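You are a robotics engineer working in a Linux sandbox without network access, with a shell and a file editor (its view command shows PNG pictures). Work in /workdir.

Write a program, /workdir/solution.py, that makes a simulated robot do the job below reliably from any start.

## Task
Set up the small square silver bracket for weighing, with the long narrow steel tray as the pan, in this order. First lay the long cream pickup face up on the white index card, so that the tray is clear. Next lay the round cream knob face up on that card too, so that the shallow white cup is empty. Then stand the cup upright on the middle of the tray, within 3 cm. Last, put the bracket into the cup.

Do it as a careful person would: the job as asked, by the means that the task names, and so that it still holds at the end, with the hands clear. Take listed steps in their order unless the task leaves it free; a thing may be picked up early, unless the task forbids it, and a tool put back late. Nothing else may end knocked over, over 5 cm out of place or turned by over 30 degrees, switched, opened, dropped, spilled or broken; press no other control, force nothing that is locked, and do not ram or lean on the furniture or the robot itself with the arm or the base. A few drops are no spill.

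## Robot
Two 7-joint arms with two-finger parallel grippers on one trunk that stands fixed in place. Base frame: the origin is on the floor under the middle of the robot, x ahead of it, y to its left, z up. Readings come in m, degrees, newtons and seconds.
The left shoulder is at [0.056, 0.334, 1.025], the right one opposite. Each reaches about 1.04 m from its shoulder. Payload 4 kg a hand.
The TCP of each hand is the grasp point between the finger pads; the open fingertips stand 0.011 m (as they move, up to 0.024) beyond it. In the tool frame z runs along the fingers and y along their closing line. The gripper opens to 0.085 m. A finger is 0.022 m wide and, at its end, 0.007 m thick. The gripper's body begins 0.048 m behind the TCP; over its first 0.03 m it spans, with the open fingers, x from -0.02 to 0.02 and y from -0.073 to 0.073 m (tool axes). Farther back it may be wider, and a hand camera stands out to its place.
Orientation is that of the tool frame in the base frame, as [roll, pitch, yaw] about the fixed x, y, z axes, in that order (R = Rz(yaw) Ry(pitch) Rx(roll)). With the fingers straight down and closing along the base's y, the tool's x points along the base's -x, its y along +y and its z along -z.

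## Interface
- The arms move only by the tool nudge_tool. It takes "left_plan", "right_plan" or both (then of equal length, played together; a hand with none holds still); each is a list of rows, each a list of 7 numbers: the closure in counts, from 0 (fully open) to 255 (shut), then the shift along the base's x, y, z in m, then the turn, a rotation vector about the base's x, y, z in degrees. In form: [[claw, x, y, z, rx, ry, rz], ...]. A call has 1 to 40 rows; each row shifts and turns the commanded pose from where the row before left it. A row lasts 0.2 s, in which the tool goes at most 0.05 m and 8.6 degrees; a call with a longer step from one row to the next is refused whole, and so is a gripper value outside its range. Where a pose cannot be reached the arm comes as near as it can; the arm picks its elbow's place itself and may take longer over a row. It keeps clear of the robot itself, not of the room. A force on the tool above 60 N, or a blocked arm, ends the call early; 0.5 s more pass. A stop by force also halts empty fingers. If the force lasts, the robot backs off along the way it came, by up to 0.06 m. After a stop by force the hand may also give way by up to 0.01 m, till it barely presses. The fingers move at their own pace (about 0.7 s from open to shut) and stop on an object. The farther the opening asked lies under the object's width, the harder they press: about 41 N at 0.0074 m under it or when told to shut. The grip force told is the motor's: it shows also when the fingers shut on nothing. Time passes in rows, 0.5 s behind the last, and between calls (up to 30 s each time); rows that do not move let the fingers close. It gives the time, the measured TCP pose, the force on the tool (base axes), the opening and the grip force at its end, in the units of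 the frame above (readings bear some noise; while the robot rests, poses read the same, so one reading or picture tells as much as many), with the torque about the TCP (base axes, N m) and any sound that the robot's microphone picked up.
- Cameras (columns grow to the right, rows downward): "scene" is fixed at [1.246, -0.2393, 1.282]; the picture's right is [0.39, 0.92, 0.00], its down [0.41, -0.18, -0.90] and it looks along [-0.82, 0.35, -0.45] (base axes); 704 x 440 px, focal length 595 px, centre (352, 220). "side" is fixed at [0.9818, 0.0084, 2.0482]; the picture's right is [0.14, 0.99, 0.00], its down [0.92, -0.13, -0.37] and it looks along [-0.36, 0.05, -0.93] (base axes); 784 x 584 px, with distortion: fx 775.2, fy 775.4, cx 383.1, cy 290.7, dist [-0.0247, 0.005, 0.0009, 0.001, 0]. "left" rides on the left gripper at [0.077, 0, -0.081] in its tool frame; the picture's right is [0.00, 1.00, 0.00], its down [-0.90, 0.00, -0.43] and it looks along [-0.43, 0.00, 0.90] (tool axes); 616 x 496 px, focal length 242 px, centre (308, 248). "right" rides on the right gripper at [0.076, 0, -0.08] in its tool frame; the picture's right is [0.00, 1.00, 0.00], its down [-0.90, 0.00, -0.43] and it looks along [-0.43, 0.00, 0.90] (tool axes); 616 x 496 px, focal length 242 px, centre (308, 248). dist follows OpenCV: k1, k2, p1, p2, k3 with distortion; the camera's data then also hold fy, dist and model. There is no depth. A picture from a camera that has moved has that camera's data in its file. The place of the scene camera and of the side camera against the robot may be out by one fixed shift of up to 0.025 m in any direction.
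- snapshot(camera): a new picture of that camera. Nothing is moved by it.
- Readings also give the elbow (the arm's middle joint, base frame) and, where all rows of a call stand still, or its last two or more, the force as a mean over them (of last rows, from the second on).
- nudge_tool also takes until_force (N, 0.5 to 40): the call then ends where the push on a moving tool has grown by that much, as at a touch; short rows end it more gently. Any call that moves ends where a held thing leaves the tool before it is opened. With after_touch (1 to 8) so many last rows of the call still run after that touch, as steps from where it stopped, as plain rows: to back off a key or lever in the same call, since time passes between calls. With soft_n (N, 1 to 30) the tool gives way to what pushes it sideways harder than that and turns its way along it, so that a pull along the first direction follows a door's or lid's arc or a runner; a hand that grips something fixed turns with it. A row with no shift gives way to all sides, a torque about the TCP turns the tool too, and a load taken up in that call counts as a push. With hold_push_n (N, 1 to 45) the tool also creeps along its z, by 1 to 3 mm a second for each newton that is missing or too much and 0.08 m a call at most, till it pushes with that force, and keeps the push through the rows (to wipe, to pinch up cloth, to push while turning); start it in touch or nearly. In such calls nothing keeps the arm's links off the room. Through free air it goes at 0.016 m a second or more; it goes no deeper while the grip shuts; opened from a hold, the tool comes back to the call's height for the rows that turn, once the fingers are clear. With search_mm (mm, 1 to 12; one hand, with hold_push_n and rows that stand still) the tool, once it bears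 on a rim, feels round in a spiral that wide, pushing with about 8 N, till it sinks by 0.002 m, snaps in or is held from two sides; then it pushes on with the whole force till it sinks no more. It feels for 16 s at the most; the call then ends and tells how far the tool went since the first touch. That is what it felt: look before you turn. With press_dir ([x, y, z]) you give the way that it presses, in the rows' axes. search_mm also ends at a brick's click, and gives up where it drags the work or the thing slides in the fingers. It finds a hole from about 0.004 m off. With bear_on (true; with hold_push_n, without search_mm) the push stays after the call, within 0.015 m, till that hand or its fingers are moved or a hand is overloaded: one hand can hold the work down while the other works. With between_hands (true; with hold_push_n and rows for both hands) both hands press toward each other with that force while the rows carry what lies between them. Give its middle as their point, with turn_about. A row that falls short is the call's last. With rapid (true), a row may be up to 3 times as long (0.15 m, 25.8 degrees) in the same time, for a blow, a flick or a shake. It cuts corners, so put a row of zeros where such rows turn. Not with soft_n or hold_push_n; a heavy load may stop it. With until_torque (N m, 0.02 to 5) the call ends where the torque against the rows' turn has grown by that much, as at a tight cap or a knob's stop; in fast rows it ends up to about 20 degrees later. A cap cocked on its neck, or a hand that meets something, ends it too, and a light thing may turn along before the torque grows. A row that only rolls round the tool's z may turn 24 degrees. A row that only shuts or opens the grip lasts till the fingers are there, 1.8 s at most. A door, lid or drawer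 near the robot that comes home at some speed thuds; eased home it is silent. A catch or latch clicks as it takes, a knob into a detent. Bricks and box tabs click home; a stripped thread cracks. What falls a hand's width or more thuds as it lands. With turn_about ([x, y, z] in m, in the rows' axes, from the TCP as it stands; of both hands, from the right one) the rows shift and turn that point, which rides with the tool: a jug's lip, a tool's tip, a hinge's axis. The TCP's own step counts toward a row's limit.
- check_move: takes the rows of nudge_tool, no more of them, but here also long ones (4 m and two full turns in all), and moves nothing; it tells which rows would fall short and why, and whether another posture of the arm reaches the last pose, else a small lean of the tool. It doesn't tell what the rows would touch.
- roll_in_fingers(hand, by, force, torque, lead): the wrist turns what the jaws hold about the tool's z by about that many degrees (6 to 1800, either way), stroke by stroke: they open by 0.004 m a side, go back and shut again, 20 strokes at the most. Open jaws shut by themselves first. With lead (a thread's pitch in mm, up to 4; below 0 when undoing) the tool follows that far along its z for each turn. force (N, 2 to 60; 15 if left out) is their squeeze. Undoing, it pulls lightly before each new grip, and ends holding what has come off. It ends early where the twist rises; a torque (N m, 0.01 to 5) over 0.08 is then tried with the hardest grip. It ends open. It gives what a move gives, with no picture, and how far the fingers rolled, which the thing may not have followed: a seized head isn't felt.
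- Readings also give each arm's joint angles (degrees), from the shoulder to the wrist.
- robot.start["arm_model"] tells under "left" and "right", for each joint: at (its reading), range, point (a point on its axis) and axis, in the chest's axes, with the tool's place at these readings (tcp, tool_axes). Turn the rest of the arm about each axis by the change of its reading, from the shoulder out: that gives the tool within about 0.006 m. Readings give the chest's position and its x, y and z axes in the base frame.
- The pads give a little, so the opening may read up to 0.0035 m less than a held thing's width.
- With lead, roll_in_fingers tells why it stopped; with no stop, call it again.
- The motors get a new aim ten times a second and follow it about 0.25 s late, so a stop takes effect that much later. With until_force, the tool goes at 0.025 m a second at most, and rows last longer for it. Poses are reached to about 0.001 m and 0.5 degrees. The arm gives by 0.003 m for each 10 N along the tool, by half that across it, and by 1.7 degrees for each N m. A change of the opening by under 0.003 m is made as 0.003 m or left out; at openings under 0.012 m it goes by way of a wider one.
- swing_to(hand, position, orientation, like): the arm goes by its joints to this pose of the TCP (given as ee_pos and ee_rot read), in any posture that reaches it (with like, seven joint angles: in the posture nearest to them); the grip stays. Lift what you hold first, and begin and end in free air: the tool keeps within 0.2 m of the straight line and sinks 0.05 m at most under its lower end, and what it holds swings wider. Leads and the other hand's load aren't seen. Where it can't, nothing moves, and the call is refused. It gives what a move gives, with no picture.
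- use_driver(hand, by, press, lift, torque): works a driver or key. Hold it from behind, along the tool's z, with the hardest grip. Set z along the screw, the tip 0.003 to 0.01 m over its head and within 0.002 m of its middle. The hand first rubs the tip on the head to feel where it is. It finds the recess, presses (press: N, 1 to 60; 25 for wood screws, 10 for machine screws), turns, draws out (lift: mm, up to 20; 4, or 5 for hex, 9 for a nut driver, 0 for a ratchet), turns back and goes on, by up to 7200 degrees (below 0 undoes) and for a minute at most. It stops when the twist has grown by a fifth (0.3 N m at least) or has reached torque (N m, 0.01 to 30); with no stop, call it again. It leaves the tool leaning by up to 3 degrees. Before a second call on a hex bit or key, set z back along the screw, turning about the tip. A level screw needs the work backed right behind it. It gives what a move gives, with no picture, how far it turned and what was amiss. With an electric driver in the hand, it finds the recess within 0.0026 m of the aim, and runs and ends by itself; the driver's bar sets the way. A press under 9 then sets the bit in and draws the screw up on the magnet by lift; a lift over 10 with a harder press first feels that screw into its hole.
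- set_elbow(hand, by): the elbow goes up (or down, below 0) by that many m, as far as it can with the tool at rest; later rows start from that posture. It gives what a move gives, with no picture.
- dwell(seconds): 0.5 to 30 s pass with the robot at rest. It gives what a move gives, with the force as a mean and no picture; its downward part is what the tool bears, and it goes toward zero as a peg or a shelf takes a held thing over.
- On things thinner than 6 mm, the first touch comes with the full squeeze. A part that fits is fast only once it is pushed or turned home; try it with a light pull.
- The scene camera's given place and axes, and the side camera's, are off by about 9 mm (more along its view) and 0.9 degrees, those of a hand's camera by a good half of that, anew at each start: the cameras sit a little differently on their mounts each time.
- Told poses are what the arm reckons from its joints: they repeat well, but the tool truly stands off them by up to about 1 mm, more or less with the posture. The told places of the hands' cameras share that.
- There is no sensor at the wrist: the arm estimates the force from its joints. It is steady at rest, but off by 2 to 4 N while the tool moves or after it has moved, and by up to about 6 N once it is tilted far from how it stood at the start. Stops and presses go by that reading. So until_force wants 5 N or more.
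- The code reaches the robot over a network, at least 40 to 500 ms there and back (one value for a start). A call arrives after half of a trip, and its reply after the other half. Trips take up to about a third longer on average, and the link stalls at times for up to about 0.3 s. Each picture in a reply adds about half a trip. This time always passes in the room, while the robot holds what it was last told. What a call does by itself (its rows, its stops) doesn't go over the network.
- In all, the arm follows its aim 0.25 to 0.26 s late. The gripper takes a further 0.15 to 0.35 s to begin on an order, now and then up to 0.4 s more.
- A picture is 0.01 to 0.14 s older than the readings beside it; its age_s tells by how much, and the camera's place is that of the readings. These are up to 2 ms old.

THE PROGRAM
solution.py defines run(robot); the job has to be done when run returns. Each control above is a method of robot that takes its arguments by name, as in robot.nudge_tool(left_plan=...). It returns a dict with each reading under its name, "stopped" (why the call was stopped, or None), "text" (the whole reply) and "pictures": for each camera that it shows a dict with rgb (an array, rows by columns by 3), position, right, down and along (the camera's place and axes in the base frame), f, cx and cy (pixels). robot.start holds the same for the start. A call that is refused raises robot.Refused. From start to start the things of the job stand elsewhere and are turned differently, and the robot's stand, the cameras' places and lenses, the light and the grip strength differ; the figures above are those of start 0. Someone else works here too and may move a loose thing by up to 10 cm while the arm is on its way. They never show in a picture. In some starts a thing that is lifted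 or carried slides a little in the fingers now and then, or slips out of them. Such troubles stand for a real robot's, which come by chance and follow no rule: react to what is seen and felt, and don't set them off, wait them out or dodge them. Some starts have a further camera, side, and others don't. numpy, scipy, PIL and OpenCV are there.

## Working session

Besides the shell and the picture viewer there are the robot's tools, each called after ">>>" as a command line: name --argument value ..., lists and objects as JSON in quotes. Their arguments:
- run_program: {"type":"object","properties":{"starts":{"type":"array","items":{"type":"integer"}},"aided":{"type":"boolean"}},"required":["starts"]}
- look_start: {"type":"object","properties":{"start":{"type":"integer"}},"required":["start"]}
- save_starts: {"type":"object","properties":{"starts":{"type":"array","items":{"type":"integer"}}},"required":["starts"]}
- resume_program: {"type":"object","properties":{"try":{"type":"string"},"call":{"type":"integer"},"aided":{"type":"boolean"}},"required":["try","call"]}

Start 0 reads:
time_s: 0.0
left_ee_pos: [0.5094, 0.3487, 1.0568]
left_ee_rot: [-179.9, -0.1, 179.9]
left_wrist_force: [0.0, 0.0, 0.0]
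left_moment: [0.0, 0.0, 0.0]
left_opening: 0.0852
left_finger_force: 0.1
left_joint angles: [-41.3, 34.7, -69.9, 79.1, 32.2, 88.0, 154.1]
left_elbow: [0.23, 0.4919, 1.374]
right_ee_pos: [0.455, -0.0648, 1.1262]
right_ee_rot: [-179.9, 0.0, -180.0]
right_wrist_force: [0.0, 0.0, 0.0]
right_moment: [0.0, 0.0, 0.0]
right_opening: 0.0852
right_finger_force: 0.1
right_joint angles: [23.1, 24.0, -18.5, 62.6, 7.5, 94.6, 140.5]
right_elbow: [0.2181, -0.2691, 1.4102]
chest position: [-0.0001, -0.0001, 1.0248]
chest axes: [[1.0, -0.0002, 0.0], [0.0002, 1.0, 0.0], [0.0, 0.0, 1.0]]
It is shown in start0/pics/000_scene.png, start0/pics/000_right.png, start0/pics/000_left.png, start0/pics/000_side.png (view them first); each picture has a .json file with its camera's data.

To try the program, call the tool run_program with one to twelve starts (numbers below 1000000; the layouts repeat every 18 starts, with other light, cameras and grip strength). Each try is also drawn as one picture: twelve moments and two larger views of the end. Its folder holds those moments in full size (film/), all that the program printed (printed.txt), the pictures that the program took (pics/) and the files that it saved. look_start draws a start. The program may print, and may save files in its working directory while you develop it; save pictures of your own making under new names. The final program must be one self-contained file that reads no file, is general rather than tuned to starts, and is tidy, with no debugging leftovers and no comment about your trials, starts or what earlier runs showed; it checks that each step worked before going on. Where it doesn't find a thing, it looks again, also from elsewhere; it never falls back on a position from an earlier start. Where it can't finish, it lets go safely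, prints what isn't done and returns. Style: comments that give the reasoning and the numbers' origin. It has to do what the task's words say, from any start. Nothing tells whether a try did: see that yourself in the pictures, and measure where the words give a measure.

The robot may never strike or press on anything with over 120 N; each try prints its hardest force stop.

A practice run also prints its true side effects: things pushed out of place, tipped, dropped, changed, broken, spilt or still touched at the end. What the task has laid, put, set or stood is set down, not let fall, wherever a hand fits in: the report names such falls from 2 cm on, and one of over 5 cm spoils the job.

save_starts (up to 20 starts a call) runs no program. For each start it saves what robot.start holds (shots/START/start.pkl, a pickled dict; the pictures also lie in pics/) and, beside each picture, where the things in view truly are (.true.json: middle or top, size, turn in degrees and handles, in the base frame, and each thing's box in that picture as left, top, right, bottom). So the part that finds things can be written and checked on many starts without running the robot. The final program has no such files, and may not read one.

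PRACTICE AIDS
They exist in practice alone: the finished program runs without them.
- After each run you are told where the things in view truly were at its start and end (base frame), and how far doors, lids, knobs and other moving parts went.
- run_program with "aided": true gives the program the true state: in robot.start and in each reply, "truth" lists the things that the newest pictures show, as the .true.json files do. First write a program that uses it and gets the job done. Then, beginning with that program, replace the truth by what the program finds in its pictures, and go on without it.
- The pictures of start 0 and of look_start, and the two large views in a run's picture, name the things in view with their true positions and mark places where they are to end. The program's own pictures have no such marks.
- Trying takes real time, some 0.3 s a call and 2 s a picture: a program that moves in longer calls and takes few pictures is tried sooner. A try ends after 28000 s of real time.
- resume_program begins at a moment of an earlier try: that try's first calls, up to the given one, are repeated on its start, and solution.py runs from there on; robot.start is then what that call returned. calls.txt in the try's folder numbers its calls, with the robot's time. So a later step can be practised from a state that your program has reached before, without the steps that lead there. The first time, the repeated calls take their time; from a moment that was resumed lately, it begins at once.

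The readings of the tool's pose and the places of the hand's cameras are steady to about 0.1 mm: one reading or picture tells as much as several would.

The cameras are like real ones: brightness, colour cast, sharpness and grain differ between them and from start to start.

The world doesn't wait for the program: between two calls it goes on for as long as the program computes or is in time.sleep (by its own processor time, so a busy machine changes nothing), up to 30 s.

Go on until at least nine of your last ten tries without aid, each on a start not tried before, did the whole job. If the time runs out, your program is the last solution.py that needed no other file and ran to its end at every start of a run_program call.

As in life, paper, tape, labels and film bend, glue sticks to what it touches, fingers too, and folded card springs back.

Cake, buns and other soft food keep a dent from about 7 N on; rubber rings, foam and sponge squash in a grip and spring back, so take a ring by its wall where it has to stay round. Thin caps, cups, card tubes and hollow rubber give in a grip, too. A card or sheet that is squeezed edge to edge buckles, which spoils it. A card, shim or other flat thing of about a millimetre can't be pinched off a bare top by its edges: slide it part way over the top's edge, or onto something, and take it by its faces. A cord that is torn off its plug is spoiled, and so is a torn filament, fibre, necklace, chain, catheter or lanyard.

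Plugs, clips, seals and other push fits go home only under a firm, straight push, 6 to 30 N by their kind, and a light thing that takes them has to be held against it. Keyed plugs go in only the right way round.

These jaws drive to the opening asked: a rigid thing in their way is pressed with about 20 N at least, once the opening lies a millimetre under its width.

```bash
cd /workdir; ls -laR . | head -50; cat start0/pics/*.json; nproc; python3 -V; pip list 2>/dev/null
```

```text
.:
total 16
drwxr-xr-x  4 agent agent 4096 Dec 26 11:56 .
drwxr-xr-x 22 root  root  4096 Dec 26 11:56 ..
drwxr-xr-x  2 agent agent 4096 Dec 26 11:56 pics
drwxr-xr-x  3 agent agent 4096 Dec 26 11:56 start0

./pics:
total 8
drwxr-xr-x 2 agent agent 4096 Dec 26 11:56 .
drwxr-xr-x 4 agent agent 4096 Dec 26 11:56 ..

./start0:
total 12
drwxr-xr-x 3 agent agent 4096 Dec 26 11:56 .
drwxr-xr-x 4 agent agent 4096 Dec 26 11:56 ..
drwxr-xr-x 2 agent agent 4096 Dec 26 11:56 pics

./start0/pics:
total 1900
drwxr-xr-x 2 agent agent   4096 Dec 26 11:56 .
drwxr-xr-x 3 agent agent   4096 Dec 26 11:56 ..
-rw-r--r-- 1 agent agent    197 Jan  1  1970 000_left.json
-rw-r--r-- 1 agent agent 481076 Jan  1  1970 000_left.png
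-rw-r--r-- 1 agent agent    197 Jan  1  1970 000_right.json
-rw-r--r-- 1 agent agent 421571 Jan  1  1970 000_right.png
-rw-r--r-- 1 agent agent    193 Jan  1  1970 000_scene.json
-rw-r--r-- 1 agent agent 467625 Jan  1  1970 000_scene.png
-rw-r--r-- 1 agent agent    270 Jan  1  1970 000_side.json
-rw-r--r-- 1 agent agent 544123 Jan  1  1970 000_side.png
{"position": [0.4318, 0.3494, 1.1375], "right": [0.0022, 1.0, -0.0029], "down": [0.9045, -0.0007, 0.4266], "along": [0.4266, -0.0036, -0.9045], "f": 242.5, "cx": 308.0, "cy": 248.0, "age_s": 0.052}{"position": [0.3787, -0.0645, 1.2053], "right": [0.0005, 1.0, -0.0029], "down": [0.9038, 0.0008, 0.4279], "along": [0.4279, -0.0028, -0.9038], "f": 242.5, "cx": 308.0, "cy": 248.0, "age_s": 0.035}{"position": [1.246, -0.2393, 1.282], "right": [0.3943, 0.919, 0.0], "down": [0.4093, -0.1756, -0.8953], "along": [-0.8228, 0.353, -0.4454], "f": 594.8, "cx": 352.0, "cy": 220.0, "age_s": 0.06}{"position": [0.9818, 0.0084, 2.0482], "right": [0.1439, 0.9896, 0.0], "down": [0.9199, -0.1337, -0.3686], "along": [-0.3648, 0.053, -0.9296], "f": 775.2, "cx": 383.1, "cy": 290.7, "fy": 775.4, "dist": [-0.0247, 0.005, 0.0009, 0.001, 0], "model": "radial", "age_s": 0.1}2
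Python 3.13.15
```

View /workdir/start0/pics/000_scene.png

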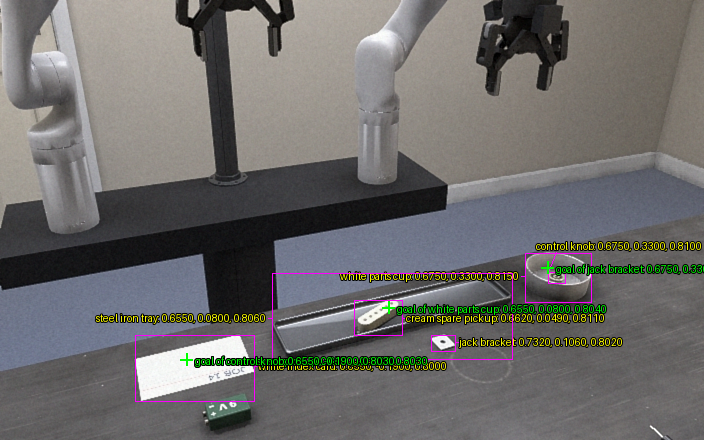

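View /workdir/start0/pics/000_side.png

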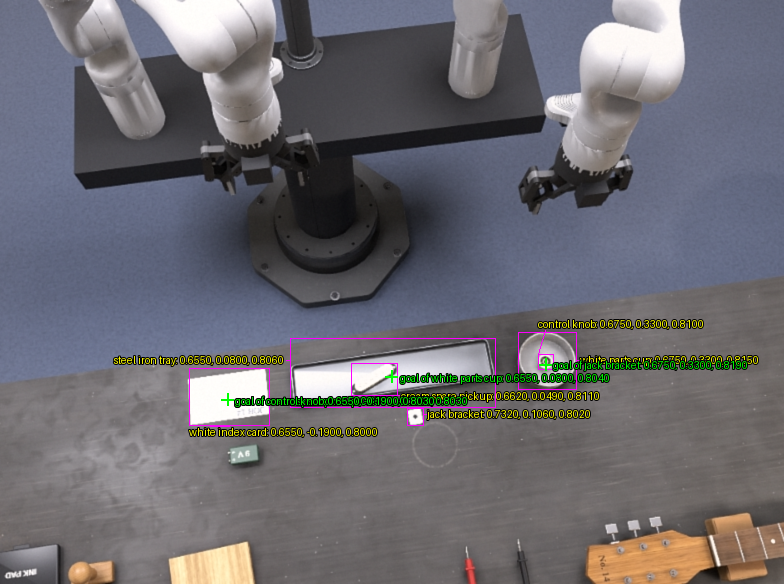

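View /workdir/start0/pics/000_left.png

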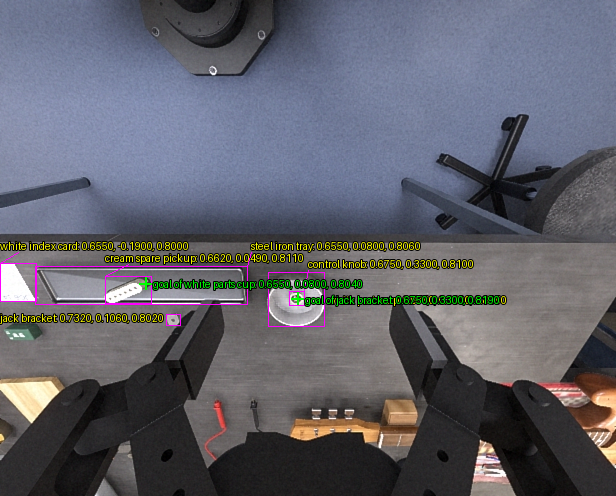

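View /workdir/start0/pics/000_right.png

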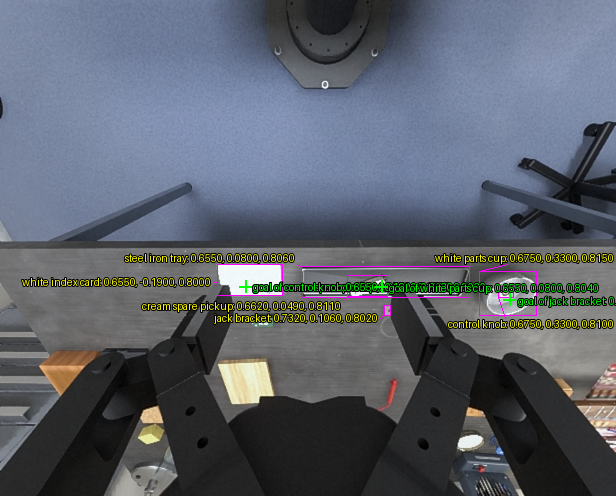

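>>> save_starts --starts '[0,1,2,3,4,5,6,7,8,9,10,11,12,13,14,15,16,17]'

```text
shots/0: start.pkl, pics/000_scene.true.json, pics/000_right.true.json, pics/000_left.true.json, pics/000_side.true.json
shots/1: start.pkl, pics/000_scene.true.json, pics/000_right.true.json, pics/000_left.true.json, pics/000_side.true.json
shots/2: start.pkl, pics/000_scene.true.json, pics/000_right.true.json, pics/000_left.true.json, pics/000_side.true.json
shots/3: start.pkl, pics/000_scene.true.json, pics/000_right.true.json, pics/000_left.true.json, pics/000_side.true.json
shots/4: start.pkl, pics/000_scene.true.json, pics/000_right.true.json, pics/000_left.true.json, pics/000_side.true.json
shots/5: start.pkl, pics/000_scene.true.json, pics/000_right.true.json, pics/000_left.true.json, pics/000_side.true.json
shots/6: start.pkl, pics/000_scene.true.json, pics/000_right.true.json, pics/000_left.true.json, pics/000_side.true.json
shots/7: start.pkl, pics/000_scene.true.json, pics/000_right.true.json, pics/000_left.true.json, pics/000_side.true.json
shots/8: start.pkl, pics/000_scene.true.json, pics/000_right.true.json, pics/000_left.true.json, pics/000_side.true.json
shots/9: start.pkl, pics/000_scene.true.json, pics/000_right.true.json, pics/000_left.true.json, pics/000_side.true.json
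shots/10: start.pkl, pics/000_scene.true.json, pics/000_right.true.json, pics/000_left.true.json, pics/000_side.true.json
shots/11: start.pkl, pics/000_scene.true.json, pics/000_right.true.json, pics/000_left.true.json, pics/000_side.true.json
shots/12: start.pkl, pics/000_scene.true.json, pics/000_right.true.json, pics/000_left.true.json, pics/000_side.true.json
shots/13: start.pkl, pics/000_scene.true.json, pics/000_right.true.json, pics/000_left.true.json, pics/000_side.true.json
shots/14: start.pkl, pics/000_scene.true.json, pics/000_right.true.json, pics/000_left.true.json, pics/000_side.true.json
shots/15: start.pkl, pics/000_scene.true.json, pics/000_right.true.json, pics/000_left.true.json, pics/000_side.true.json
shots/16: start.pkl, pics/000_scene.true.json, pics/000_right.true.json, pics/000_left.true.json, pics/000_side.true.json
shots/17: start.pkl, pics/000_scene.true.json, pics/000_right.true.json, pics/000_left.true.json, pics/000_side.true.json
```

```bash
cd /workdir; ls shots/0 shots/0/pics shots/1/pics; cat shots/0/pics/000_scene.true.json; echo; cat shots/0/pics/000_side.true.json; python3 -c "
import pickle
d=pickle.load(open('shots/0/start.pkl','rb'))
for k,v in d.items():
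    if k=='pictures':
        for c,p in v.items(): print(c,{a:(b if a!='rgb' else b.shape) for a,b in p.items()})
    else: print(k,v)
import cv2,scipy,numpy,PIL
print(cv2.__version__,scipy.__version__,numpy.__version__)
"; python3 -c "import matplotlib"; python3 -c "import torch"; python3 -c "import mujoco"; python3 -c "import sklearn"; which gcc; free -g
```

```text
shots/0:
pics
start.pkl

shots/0/pics:
000_left.json
000_left.png
000_left.true.json
000_right.json
000_right.png
000_right.true.json
000_scene.json
000_scene.png
000_scene.true.json
000_side.json
000_side.png
000_side.true.json

shots/1/pics:
000_left.json
000_left.png
000_left.true.json
000_right.json
000_right.png
000_right.true.json
000_scene.json
000_scene.png
000_scene.true.json
000_side.json
000_side.png
000_side.true.json
{"time_s": 0.0, "things": [{"name": "cream spare pickup", "centre": [0.662, 0.049, 0.811], "size": [0.084, 0.021, 0.015], "yaw": -67.0, "tilt": 0, "foot_top_z": [0.804, 0.819], "box": [354, 300, 402, 335]}, {"name": "white index card", "centre": [0.655, -0.19, 0.8], "size": [0.127, 0.076, 0.0], "yaw": -90.0, "tilt": 0, "foot_top_z": [0.8, 0.8], "box": [135, 335, 254, 401]}, {"name": "control knob", "centre": [0.675, 0.33, 0.81], "size": [0.024, 0.023, 0.012], "yaw": -90.0, "tilt": 0, "foot_top_z": [0.804, 0.816], "box": [548, 272, 565, 283]}, {"name": "white parts cup", "centre": [0.675, 0.33, 0.815], "size": [0.091, 0.091, 0.03], "yaw": -90.0, "tilt": 0, "foot_top_z": [0.8, 0.83], "box": [525, 253, 591, 302]}, {"name": "steel iron tray", "top": [0.655, 0.08, 0.804], "size": [0.32, 0.06], "yaw": -90.0}, {"name": "jack bracket", "centre": [0.732, 0.106, 0.802], "size": [0.024, 0.021, 0.004], "yaw": -177.0, "tilt": 0, "foot_top_z": [0.8, 0.803], "box": [431, 335, 455, 351]}, {"name":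 "steel iron tray", "centre": [0.655, 0.08, 0.806], "size": [0.33, 0.07, 0.012], "yaw": -90.0, "tilt": 0, "foot_top_z": [0.8, 0.812], "box": [272, 273, 512, 359]}]}
{"time_s": 0.0, "things": [{"name": "cream spare pickup", "centre": [0.662, 0.049, 0.811], "size": [0.084, 0.021, 0.015], "yaw": -67.0, "tilt": 0, "foot_top_z": [0.804, 0.819], "box": [351, 363, 397, 395]}, {"name": "white index card", "centre": [0.655, -0.19, 0.8], "size": [0.127, 0.076, 0.0], "yaw": -90.0, "tilt": 0, "foot_top_z": [0.8, 0.8], "box": [189, 368, 269, 425]}, {"name": "control knob", "centre": [0.675, 0.33, 0.81], "size": [0.024, 0.023, 0.012], "yaw": -90.0, "tilt": 0, "foot_top_z": [0.804, 0.816], "box": [538, 354, 553, 369]}, {"name": "white parts cup", "centre": [0.675, 0.33, 0.815], "size": [0.091, 0.091, 0.03], "yaw": -90.0, "tilt": 0, "foot_top_z": [0.8, 0.83], "box": [518, 332, 576, 389]}, {"name": "steel iron tray", "top": [0.655, 0.08, 0.804], "size": [0.32, 0.06], "yaw": -90.0}, {"name": "jack bracket", "centre": [0.732, 0.106, 0.802], "size": [0.024, 0.021, 0.004], "yaw": -177.0, "tilt": 0, "foot_top_z": [0.8, 0.803], "box": [407, 408, 423, 425]}, {"name": "steel iron tray", "centre": [0.655, 0.08, 0.806], "size": [0.33, 0.07, 0.012], "yaw": -90.0, "tilt": 0, "foot_top_z": [0.8, 0.812], "box": [290, 338, 495, 407]}]}stopped None
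text time_s: 0.0
left_ee_pos: [0.5094, 0.3487, 1.0568]
left_ee_rot: [-179.9, -0.1, 179.9]
left_wrist_force: [0.0, 0.0, 0.0]
left_moment: [0.0, 0.0, 0.0]
left_opening: 0.0852
left_finger_force: 0.1
left_joint angles: [-41.3, 34.7, -69.9, 79.1, 32.2, 88.0, 154.1]
left_elbow: [0.23, 0.4919, 1.374]
right_ee_pos: [0.455, -0.0648, 1.1262]
right_ee_rot: [-179.9, 0.0, -180.0]
right_wrist_force: [0.0, 0.0, 0.0]
right_moment: [0.0, 0.0, 0.0]
right_opening: 0.0852
right_finger_force: 0.1
right_joint angles: [23.1, 24.0, -18.5, 62.6, 7.5, 94.6, 140.5]
right_elbow: [0.2181, -0.2691, 1.4102]
chest position: [-0.0001, -0.0001, 1.0248]
chest axes: [[1.0, -0.0002, 0.0], [0.0002, 1.0, 0.0], [0.0, 0.0, 1.0]]
time_s 0.0
left_ee_pos [0.5094, 0.3487, 1.0568]
left_ee_rot [-179.9, -0.1, 179.9]
left_wrist_force [0.0, 0.0, 0.0]
left_moment [0.0, 0.0, 0.0]
left_opening 0.0852
left_finger_force 0.1
left_joint angles [-41.3, 34.7, -69.9, 79.1, 32.2, 88.0, 154.1]
left_elbow [0.23, 0.4919, 1.374]
right_ee_pos [0.455, -0.0648, 1.1262]
right_ee_rot [-179.9, 0.0, -180.0]
right_wrist_force [0.0, 0.0, 0.0]
right_moment [0.0, 0.0, 0.0]
right_opening 0.0852
right_finger_force 0.1
right_joint angles [23.1, 24.0, -18.5, 62.6, 7.5, 94.6, 140.5]
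right_elbow [0.2181, -0.2691, 1.4102]
chest position [-0.0001, -0.0001, 1.0248]
chest axes [[1.0, -0.0002, 0.0], [0.0002, 1.0, 0.0], [0.0, 0.0, 1.0]]
scene {'position': array([ 1.246 , -0.2393,  1.282 ]), 'right': array([0.3943, 0.919 , 0.    ]), 'down': array([ 0.4093, -0.1756, -0.8953]), 'along': array([-0.8228,  0.353 , -0.4454]), 'f': 594.8, 'cx': 352.0, 'cy': 220.0, 'age_s': 0.06, 'rgb': (440, 704, 3)}
right {'position': array([ 0.3787, -0.0645,  1.2053]), 'right': array([ 5.0e-04,  1.0e+00, -2.9e-03]), 'down': array([9.038e-01, 8.000e-04, 4.279e-01]), 'along': array([ 0.4279, -0.0028, -0.9038]), 'f': 242.5, 'cx': 308.0, 'cy': 248.0, 'age_s': 0.035, 'rgb': (496, 616, 3)}
left {'position': array([0.4318, 0.3494, 1.1375]), 'right': array([ 0.0022,  1.    , -0.0029]), 'down': array([ 9.045e-01, -7.000e-04,  4.266e-01]), 'along': array([ 0.4266, -0.0036, -0.9045]), 'f': 242.5, 'cx': 308.0, 'cy': 248.0, 'age_s': 0.052, 'rgb': (496, 616, 3)}
side {'position': array([0.9818, 0.0084, 2.0482]), 'right': array([0.1439, 0.9896, 0.    ]), 'down': array([ 0.9199, -0.1337, -0.3686]), 'along': array([-0.3648,  0.053 , -0.9296]), 'f': 775.2, 'cx': 383.1, 'cy': 290.7, 'fy': 775.4, 'dist': array([-0.0247,  0.005 ,  0.0009,  0.001 ,  0.    ]), 'model': 'radial', 'age_s': 0.1, 'rgb': (584, 784, 3)}
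arm_model {'left': {'at': [-41.33, 34.67, -69.87, 79.06, 32.16, 87.96, 154.15], 'range': [[-175.0, 175.0], [-126.0, 126.0], [-175.0, 175.0], [2.0, 145.0], [-175.0, 175.0], [-117.0, 117.0], [-175.0, 175.0]], 'point': [[0.06, 0.33, -0.1284], [0.0565, 0.334, 0.0], [0.1421, 0.4178, 0.173], [0.2297, 0.492, 0.3495], [0.4148, 0.3959, 0.3453], [0.5099, 0.3494, 0.3415], [0.5095, 0.3489, 0.174]], 'axis': [[0.0, 0.0, -1.0], [-0.6603, 0.751, 0.0], [0.4272, 0.3756, 0.8224], [0.3526, 0.7684, -0.5341], [0.8985, -0.4375, -0.0361], [0.4377, 0.8991, -0.0026], [-0.0016, -0.0021, -1.0]], 'slides': [False, False, False, False, False, False, False], 'tcp': [0.5093, 0.3486, 0.032], 'tool_axes': [[-1.0, 0.0018, 0.0016], [0.0018, 1.0, -0.0021], [-0.0016, -0.0021, -1.0]]}, 'right': {'at': [23.12, 23.97, -18.52, 62.58, 7.5, 94.6, 140.46], 'range': [[-175.0, 175.0], [-126.0, 126.0], [-175.0, 175.0], [2.0, 145.0], [-175.0, 175.0], [-117.0, 117.0], [-175.0, 175.0]], 'point': [[0.06, -0.33, -0.1284], [0.0621, -0.3349, 0.0], [0.1432, -0.3072, 0.1922], [0.2178, -0.2688, 0.3853], [0.3739, -0.1317, 0.4025], [0.4552, -0.0643, 0.4109], [0.4551, -0.0645, 0.2434]], 'axis': [[0.0, 0.0, 1.0], [-0.3927, 0.9197, 0.0], [-0.3737, -0.1596, -0.9137], [-0.6393, 0.7581, 0.129], [-0.7687, -0.6348, -0.0789], [-0.6367, 0.7711, -0.0011], [0.0003, 0.0018, 1.0]], 'slides': [False, False, False, False, False, False, False], 'tcp': [0.455, -0.0647, 0.1014], 'tool_axes': [[-1.0, 0.0, 0.0003], [-0.0001, 1.0, -0.0018], [-0.0003, -0.0018, -1.0]]}}
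4.12.0 1.16.1 2.3.5
               total        used        free      shared  buff/cache   available
Mem:               3           0           3           0           0           3
Swap:              0           0           0Traceback (most recent call last):
  File "<string>", line 1, in <module>
    import matplotlib
ModuleNotFoundError: No module named 'matplotlib'
Traceback (most recent call last):
  File "<string>", line 1, in <module>
    import torch
ModuleNotFoundError: No module named 'torch'
Traceback (most recent call last):
  File "<string>", line 1, in <module>
    import sklearn
ModuleNotFoundError: No module named 'sklearn'
which: no gcc in (/usr/local/sbin:/usr/local/bin:/usr/sbin:/usr/bin:/sbin:/bin)
```

```bash
cd /workdir; cat > tools_list.py <<'E'
import json,glob,pickle,sys,os
import numpy as np
for s in sorted(int(os.path.basename(p)) for p in glob.glob('shots/*')):
    d=pickle.load(open(f'shots/{s}/start.pkl','rb'))
    th={}
    for f in glob.glob(f'shots/{s}/pics/*.true.json'):
        for t in json.load(open(f))['things']:
            if 'centre' in t: th[t['name']]=t
    print(s,list(d['pictures']),d['left_ee_pos'],d['right_ee_pos'],d['chest position'], d['pictures']['scene']['position'],d['pictures']['scene']['f'],d['pictures']['left']['f'],d['pictures']['left']['rgb'].shape)
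    for n,t in sorted(th.items()): print('    ',n,t['centre'],t['size'],t['yaw'],t['tilt'],t['foot_top_z'])
E
python3 tools_list.py
python3 -c "
import pickle,cv2,numpy as np
for cam in ['scene','side']:
  ims=[]
  for s in range(18):
    d=pickle.load(open(f'shots/{s}/start.pkl','rb'))
    if cam in d['pictures']:
      im=cv2.resize(d['pictures'][cam]['rgb'][:,:,::-1].copy(),(640,440)); cv2.putText(im,str(s),(10,30),0,1,(0,255,0),2); ims.append(im)
  while len(ims)%9: ims.append(ims[0]*0)
  for k in range(len(ims)//9):
    cv2.imwrite(f'/tmp/m_{cam}{k}.jpg',np.vstack([np.hstack(ims[k*9+i*3:k*9+i*3+3]) for i in range(3)]))
"; ls /tmp/m_*
```

```text
0 ['scene', 'right', 'left', 'side'] [0.5094, 0.3487, 1.0568] [0.455, -0.0648, 1.1262] [-0.0001, -0.0001, 1.0248] [ 1.246  -0.2393  1.282 ] 594.8 242.5 (496, 616, 3)
     control knob [0.675, 0.33, 0.81] [0.024, 0.023, 0.012] -90.0 0 [0.804, 0.816]
     cream spare pickup [0.662, 0.049, 0.811] [0.084, 0.021, 0.015] -67.0 0 [0.804, 0.819]
     jack bracket [0.732, 0.106, 0.802] [0.024, 0.021, 0.004] -177.0 0 [0.8, 0.803]
     steel iron tray [0.655, 0.08, 0.806] [0.33, 0.07, 0.012] -90.0 0 [0.8, 0.812]
     white index card [0.655, -0.19, 0.8] [0.127, 0.076, 0.0] -90.0 0 [0.8, 0.8]
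     white parts cup [0.675, 0.33, 0.815] [0.091, 0.091, 0.03] -90.0 0 [0.8, 0.83]
1 ['scene', 'right', 'left', 'side'] [0.4016, 0.2238, 1.1037] [0.4511, -0.0897, 1.1004] [-0.0003, 0.0001, 1.0245] [1.2001 0.4639 1.1948] 604.4 242.5 (496, 616, 3)
     control knob [0.675, 0.28, 0.81] [0.024, 0.023, 0.012] -90.0 0 [0.804, 0.816]
     cream spare pickup [0.656, 0.128, 0.811] [0.084, 0.021, 0.015] 91.0 0 [0.804, 0.819]
     jack bracket [0.764, 0.069, 0.802] [0.024, 0.021, 0.004] -128.0 0 [0.8, 0.803]
     nine volt battery [0.755, -0.222, 0.808] [0.048, 0.026, 0.017] -90.0 0 [0.8, 0.817]
     steel iron tray [0.655, 0.03, 0.806] [0.33, 0.07, 0.012] -90.0 0 [0.8, 0.812]
     white index card [0.655, -0.24, 0.8] [0.127, 0.076, 0.0] -90.0 0 [0.8, 0.8]
     white parts cup [0.675, 0.28, 0.815] [0.091, 0.091, 0.03] -90.0 0 [0.8, 0.83]
2 ['scene', 'right', 'left', 'side'] [0.4372, 0.1427, 1.1032] [0.4763, -0.2616, 1.0589] [0.0002, -0.0, 1.0247] [1.078  0.5697 1.0974] 592.7 242.5 (496, 616, 3)
     control knob [0.675, 0.23, 0.81] [0.024, 0.023, 0.012] -90.0 0 [0.804, 0.816]
     cream spare pickup [0.655, -0.1, 0.811] [0.084, 0.021, 0.015] -90.0 0 [0.804, 0.819]
     jack bracket [0.76, -0.197, 0.802] [0.024, 0.021, 0.004] -7.0 0 [0.8, 0.803]
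     nine volt battery [0.755, -0.272, 0.808] [0.048, 0.026, 0.017] -90.0 0 [0.8, 0.817]
     steel iron tray [0.655, -0.02, 0.806] [0.33, 0.07, 0.012] -90.0 0 [0.8, 0.812]
     white index card [0.655, -0.29, 0.8] [0.127, 0.076, 0.0] -90.0 0 [0.8, 0.8]
     white parts cup [0.675, 0.23, 0.815] [0.091, 0.091, 0.03] -90.0 0 [0.8, 0.83]
3 ['scene', 'right', 'left', 'side'] [0.4681, 0.2754, 1.0909] [0.4388, -0.1356, 1.0735] [-0.0, -0.0001, 1.0248] [1.2597 0.1017 1.1538] 604.4 242.5 (496, 616, 3)
     control knob [0.575, 0.28, 0.81] [0.024, 0.023, 0.012] -90.0 0 [0.804, 0.816]
     cream spare pickup [0.558, 0.066, 0.811] [0.084, 0.021, 0.015] -108.0 0 [0.804, 0.819]
     jack bracket [0.676, -0.15, 0.802] [0.024, 0.021, 0.004] 79.0 0 [0.8, 0.803]
     nine volt battery [0.655, -0.222, 0.808] [0.048, 0.026, 0.017] -90.0 0 [0.8, 0.817]
     steel iron tray [0.555, 0.03, 0.806] [0.33, 0.07, 0.012] -90.0 0 [0.8, 0.812]
     white index card [0.555, -0.24, 0.8] [0.127, 0.076, 0.0] -90.0 0 [0.8, 0.8]
     white parts cup [0.575, 0.28, 0.815] [0.091, 0.091, 0.03] -90.0 0 [0.8, 0.83]
4 ['scene', 'right', 'left', 'side'] [0.4883, 0.2384, 1.0512] [0.4271, -0.1705, 1.126] [0.0001, -0.0001, 1.0248] [1.1995 0.4608 1.1479] 604.4 242.5 (496, 616, 3)
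     control knob [0.625, 0.33, 0.81] [0.024, 0.023, 0.012] -90.0 0 [0.804, 0.816]
     cream spare pickup [0.605, 0.067, 0.811] [0.084, 0.021, 0.015] 117.0 0 [0.804, 0.819]
     jack bracket [0.65, -0.29, 0.802] [0.024, 0.021, 0.004] -114.0 0 [0.8, 0.803]
     nine volt battery [0.705, -0.172, 0.808] [0.048, 0.026, 0.017] -90.0 0 [0.8, 0.817]
     steel iron tray [0.605, 0.08, 0.806] [0.33, 0.07, 0.012] -90.0 0 [0.8, 0.812]
     white index card [0.605, -0.19, 0.8] [0.127, 0.076, 0.0] -90.0 0 [0.8, 0.8]
     white parts cup [0.625, 0.33, 0.815] [0.091, 0.091, 0.03] -90.0 0 [0.8, 0.83]
5 ['scene', 'right', 'left', 'side'] [0.3999, 0.2264, 1.1046] [0.4477, -0.1064, 1.0665] [-0.0001, 0.0001, 1.0247] [1.3628 0.0031 1.2703] 604.4 242.5 (496, 616, 3)
     control knob [0.725, 0.38, 0.81] [0.024, 0.023, 0.012] -90.0 0 [0.804, 0.816]
     cream spare pickup [0.697, 0.094, 0.811] [0.084, 0.021, 0.015] -73.0 0 [0.804, 0.819]
     jack bracket [0.739, -0.244, 0.802] [0.024, 0.021, 0.004] -35.0 0 [0.8, 0.803]
     nine volt battery [0.805, -0.122, 0.808] [0.048, 0.026, 0.017] -90.0 0 [0.8, 0.817]
     steel iron tray [0.705, 0.13, 0.806] [0.33, 0.07, 0.012] -90.0 0 [0.8, 0.812]
     white index card [0.705, -0.14, 0.8] [0.127, 0.076, 0.0] -90.0 0 [0.8, 0.8]
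     white parts cup [0.725, 0.38, 0.815] [0.091, 0.091, 0.03] -90.0 0 [0.8, 0.83]
6 ['scene', 'right', 'left', 'side'] [0.4221, 0.1825, 1.0781] [0.4408, -0.131, 1.0775] [0.0001, 0.0001, 1.0248] [ 1.3223 -0.1962  1.154 ] 604.4 242.5 (496, 616, 3)
     control knob [0.675, 0.28, 0.81] [0.024, 0.023, 0.012] -90.0 0 [0.804, 0.816]
     cream spare pickup [0.649, 0.132, 0.811] [0.084, 0.021, 0.015] 87.0 0 [0.804, 0.819]
     jack bracket [0.723, -0.275, 0.802] [0.024, 0.021, 0.004] 116.0 0 [0.8, 0.803]
     nine volt battery [0.755, -0.222, 0.808] [0.048, 0.026, 0.017] -90.0 0 [0.8, 0.817]
     steel iron tray [0.655, 0.03, 0.806] [0.33, 0.07, 0.012] -90.0 0 [0.8, 0.812]
     white index card [0.655, -0.24, 0.8] [0.127, 0.076, 0.0] -90.0 0 [0.8, 0.8]
     white parts cup [0.675, 0.28, 0.815] [0.091, 0.091, 0.03] -90.0 0 [0.8, 0.83]
7 ['scene', 'right', 'left', 'side'] [0.3881, 0.2461, 1.1123] [0.437, -0.1429, 1.086] [0.0, -0.0, 1.0247] [1.048  0.6591 1.2281] 604.4 242.5 (496, 616, 3)
     control knob [0.675, 0.33, 0.81] [0.024, 0.023, 0.012] -90.0 0 [0.804, 0.816]
     cream spare pickup [0.655, 0.084, 0.811] [0.084, 0.021, 0.015] 93.0 0 [0.804, 0.819]
     jack bracket [0.802, -0.131, 0.802] [0.024, 0.021, 0.004] 77.0 0 [0.8, 0.803]
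     nine volt battery [0.755, -0.172, 0.808] [0.048, 0.026, 0.017] -90.0 0 [0.8, 0.817]
     steel iron tray [0.655, 0.08, 0.806] [0.33, 0.07, 0.012] -90.0 0 [0.8, 0.812]
     white index card [0.655, -0.19, 0.8] [0.127, 0.076, 0.0] -90.0 0 [0.8, 0.8]
     white parts cup [0.675, 0.33, 0.815] [0.091, 0.091, 0.03] -90.0 0 [0.8, 0.83]
8 ['scene', 'right', 'left', 'side'] [0.4469, 0.3092, 1.0739] [0.3706, -0.0646, 1.1496] [-0.0, 0.0001, 1.0248] [1.2083 0.5996 1.1463] 598.0 242.5 (496, 616, 3)
     control knob [0.775, 0.33, 0.81] [0.024, 0.023, 0.012] -90.0 0 [0.804, 0.816]
     cream spare pickup [0.755, 0.0, 0.811] [0.084, 0.021, 0.015] -90.0 0 [0.804, 0.819]
     jack bracket [0.858, 0.135, 0.802] [0.024, 0.021, 0.004] -42.0 0 [0.8, 0.803]
     white index card [0.755, -0.19, 0.8] [0.127, 0.076, 0.0] -90.0 0 [0.8, 0.8]
     white parts cup [0.775, 0.33, 0.815] [0.091, 0.091, 0.03] -90.0 0 [0.8, 0.83]
9 ['scene', 'right', 'left', 'side'] [0.4253, 0.1737, 1.0987] [0.4272, -0.1704, 1.0671] [0.0001, -0.0001, 1.0249] [1.2106 0.5391 1.179 ] 604.4 242.5 (496, 616, 3)
     control knob [0.725, 0.28, 0.81] [0.024, 0.023, 0.012] -90.0 0 [0.804, 0.816]
     cream spare pickup [0.702, -0.056, 0.811] [0.084, 0.021, 0.015] -115.0 0 [0.804, 0.819]
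     jack bracket [0.789, -0.335, 0.802] [0.024, 0.021, 0.004] -93.0 0 [0.8, 0.803]
     steel iron tray [0.705, 0.03, 0.806] [0.33, 0.07, 0.012] -90.0 0 [0.8, 0.812]
     white index card [0.705, -0.24, 0.8] [0.127, 0.076, 0.0] -90.0 0 [0.8, 0.8]
     white parts cup [0.725, 0.28, 0.815] [0.091, 0.091, 0.03] -90.0 0 [0.8, 0.83]
10 ['scene', 'right', 'left', 'side'] [0.4599, 0.2907, 1.0817] [0.4442, -0.1194, 1.0972] [-0.0002, -0.0, 1.0248] [1.3426 0.1613 1.2242] 604.4 242.5 (496, 616, 3)
     control knob [0.675, 0.33, 0.81] [0.024, 0.023, 0.012] -90.0 0 [0.804, 0.816]
     cream spare pickup [0.658, 0.064, 0.811] [0.084, 0.021, 0.015] 61.0 0 [0.804, 0.819]
     jack bracket [0.779, 0.132, 0.802] [0.024, 0.021, 0.004] 34.0 0 [0.8, 0.803]
     nine volt battery [0.755, -0.172, 0.808] [0.048, 0.026, 0.017] -90.0 0 [0.8, 0.817]
     steel iron tray [0.655, 0.08, 0.806] [0.33, 0.07, 0.012] -90.0 0 [0.8, 0.812]
     white index card [0.655, -0.19, 0.8] [0.127, 0.076, 0.0] -90.0 0 [0.8, 0.8]
     white parts cup [0.675, 0.33, 0.815] [0.091, 0.091, 0.03] -90.0 0 [0.8, 0.83]
11 ['scene', 'right', 'left', 'side'] [0.4998, 0.2125, 1.0475] [0.4981, -0.2186, 1.0551] [-0.0, 0.0001, 1.0246] [1.0201 0.6571 1.2177] 604.4 242.5 (496, 616, 3)
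     control knob [0.675, 0.28, 0.81] [0.024, 0.023, 0.012] -90.0 0 [0.804, 0.816]
     cream spare pickup [0.655, -0.05, 0.811] [0.084, 0.021, 0.015] -90.0 0 [0.804, 0.819]
     jack bracket [0.815, -0.241, 0.802] [0.024, 0.021, 0.004] -30.0 0 [0.8, 0.803]
     nine volt battery [0.755, -0.222, 0.808] [0.048, 0.026, 0.017] -90.0 0 [0.8, 0.817]
     steel iron tray [0.655, 0.03, 0.806] [0.33, 0.07, 0.012] -90.0 0 [0.8, 0.812]
     white index card [0.655, -0.24, 0.8] [0.127, 0.076, 0.0] -90.0 0 [0.8, 0.8]
     white parts cup [0.675, 0.28, 0.815] [0.091, 0.091, 0.03] -90.0 0 [0.8, 0.83]
12 ['scene', 'right', 'left', 'side'] [0.4252, 0.1751, 1.068] [0.421, -0.1858, 1.0817] [0.0, 0.0, 1.0248] [0.9557 0.548  1.1824] 604.4 242.5 (496, 616, 3)
     control knob [0.625, 0.18, 0.81] [0.024, 0.023, 0.012] -90.0 0 [0.804, 0.816]
     cream spare pickup [0.602, -0.129, 0.811] [0.084, 0.021, 0.015] 118.0 0 [0.804, 0.819]
     jack bracket [0.693, -0.178, 0.802] [0.024, 0.021, 0.004] 53.0 0 [0.8, 0.803]
     nine volt battery [0.705, -0.322, 0.808] [0.048, 0.026, 0.017] -90.0 0 [0.8, 0.817]
     steel iron tray [0.605, -0.07, 0.806] [0.33, 0.07, 0.012] -90.0 0 [0.8, 0.812]
     white index card [0.605, -0.34, 0.8] [0.127, 0.076, 0.0] -90.0 0 [0.8, 0.8]
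     white parts cup [0.625, 0.18, 0.815] [0.091, 0.091, 0.03] -90.0 0 [0.8, 0.83]
13 ['scene', 'right', 'left', 'side'] [0.3897, 0.2438, 1.1358] [0.4531, -0.0784, 1.0966] [0.0002, -0.0002, 1.0249] [1.304  0.0802 1.2805] 604.4 242.5 (496, 616, 3)
     control knob [0.625, 0.38, 0.81] [0.024, 0.023, 0.012] -90.0 0 [0.804, 0.816]
     cream spare pickup [0.596, 0.119, 0.811] [0.084, 0.021, 0.015] -81.0 0 [0.804, 0.819]
     jack bracket [0.768, 0.14, 0.802] [0.024, 0.021, 0.004] 25.0 0 [0.8, 0.803]
     nine volt battery [0.705, -0.122, 0.808] [0.048, 0.026, 0.017] -90.0 0 [0.8, 0.817]
     steel iron tray [0.605, 0.13, 0.806] [0.33, 0.07, 0.012] -90.0 0 [0.8, 0.812]
     white index card [0.605, -0.14, 0.8] [0.127, 0.076, 0.0] -90.0 0 [0.8, 0.8]
     white parts cup [0.625, 0.38, 0.815] [0.091, 0.091, 0.03] -90.0 0 [0.8, 0.83]
14 ['scene', 'right', 'left', 'side'] [0.4129, 0.2025, 1.1211] [0.4457, -0.1126, 1.1224] [-0.0001, 0.0, 1.0247] [0.9428 0.7445 1.2278] 577.1 242.5 (496, 616, 3)
     control knob [0.725, 0.33, 0.81] [0.024, 0.023, 0.012] -90.0 0 [0.804, 0.816]
     cream spare pickup [0.705, 0.0, 0.811] [0.084, 0.021, 0.015] -90.0 0 [0.804, 0.819]
     jack bracket [0.739, -0.28, 0.802] [0.024, 0.021, 0.004] -61.0 0 [0.8, 0.803]
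     steel iron tray [0.705, 0.08, 0.806] [0.33, 0.07, 0.012] -90.0 0 [0.8, 0.812]
     white index card [0.705, -0.19, 0.8] [0.127, 0.076, 0.0] -90.0 0 [0.8, 0.8]
     white parts cup [0.725, 0.33, 0.815] [0.091, 0.091, 0.03] -90.0 0 [0.8, 0.83]
15 ['scene', 'right', 'left', 'side'] [0.3739, 0.2678, 1.1257] [0.4512, -0.0887, 1.0591] [0.0001, 0.0, 1.0248] [0.9819 0.6693 1.2835] 604.4 242.5 (496, 616, 3)
     control knob [0.675, 0.33, 0.81] [0.024, 0.023, 0.012] -90.0 0 [0.804, 0.816]
     cream spare pickup [0.668, 0.128, 0.811] [0.084, 0.021, 0.015] -90.0 0 [0.804, 0.819]
     jack bracket [0.745, 0.102, 0.802] [0.024, 0.021, 0.004] 60.0 0 [0.8, 0.803]
     nine volt battery [0.755, -0.172, 0.808] [0.048, 0.026, 0.017] -90.0 0 [0.8, 0.817]
     steel iron tray [0.655, 0.08, 0.806] [0.33, 0.07, 0.012] -90.0 0 [0.8, 0.812]
     white index card [0.655, -0.19, 0.8] [0.127, 0.076, 0.0] -90.0 0 [0.8, 0.8]
     white parts cup [0.675, 0.33, 0.815] [0.091, 0.091, 0.03] -90.0 0 [0.8, 0.83]
16 ['scene', 'right', 'left', 'side'] [0.42, 0.3452, 1.136] [0.3693, -0.0723, 1.1486] [-0.0001, -0.0, 1.0248] [1.1191 0.5084 1.1745] 604.4 242.5 (496, 616, 3)
     control knob [0.575, 0.33, 0.81] [0.024, 0.023, 0.012] -90.0 0 [0.804, 0.816]
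     cream spare pickup [0.537, -0.002, 0.811] [0.084, 0.021, 0.015] 82.0 0 [0.804, 0.819]
     jack bracket [0.697, 0.149, 0.802] [0.024, 0.021, 0.004] -54.0 0 [0.8, 0.803]
     steel iron tray [0.555, 0.08, 0.806] [0.33, 0.07, 0.012] -90.0 0 [0.8, 0.812]
     white index card [0.555, -0.19, 0.8] [0.127, 0.076, 0.0] -90.0 0 [0.8, 0.8]
     white parts cup [0.575, 0.33, 0.815] [0.091, 0.091, 0.03] -90.0 0 [0.8, 0.83]
17 ['scene', 'right', 'left', 'side'] [0.4125, 0.354, 1.1459] [0.4446, -0.1185, 1.1237] [-0.0, -0.0, 1.0245] [1.1178 1.0392 1.423 ] 604.4 242.5 (496, 616, 3)
     control knob [0.725, 0.38, 0.81] [0.024, 0.023, 0.012] -90.0 0 [0.804, 0.816]
     cream spare pickup [0.713, 0.229, 0.811] [0.084, 0.021, 0.015] 84.0 0 [0.804, 0.819]
     jack bracket [0.643, -0.07, 0.802] [0.024, 0.021, 0.004] -40.0 0 [0.8, 0.803]
     white index card [0.705, -0.14, 0.8] [0.127, 0.076, 0.0] -90.0 0 [0.8, 0.8]
     white parts cup [0.725, 0.38, 0.815] [0.091, 0.091, 0.03] -90.0 0 [0.8, 0.83]
/tmp/m_scene0.jpg
/tmp/m_scene1.jpg
/tmp/m_side0.jpg
/tmp/m_side1.jpg
```

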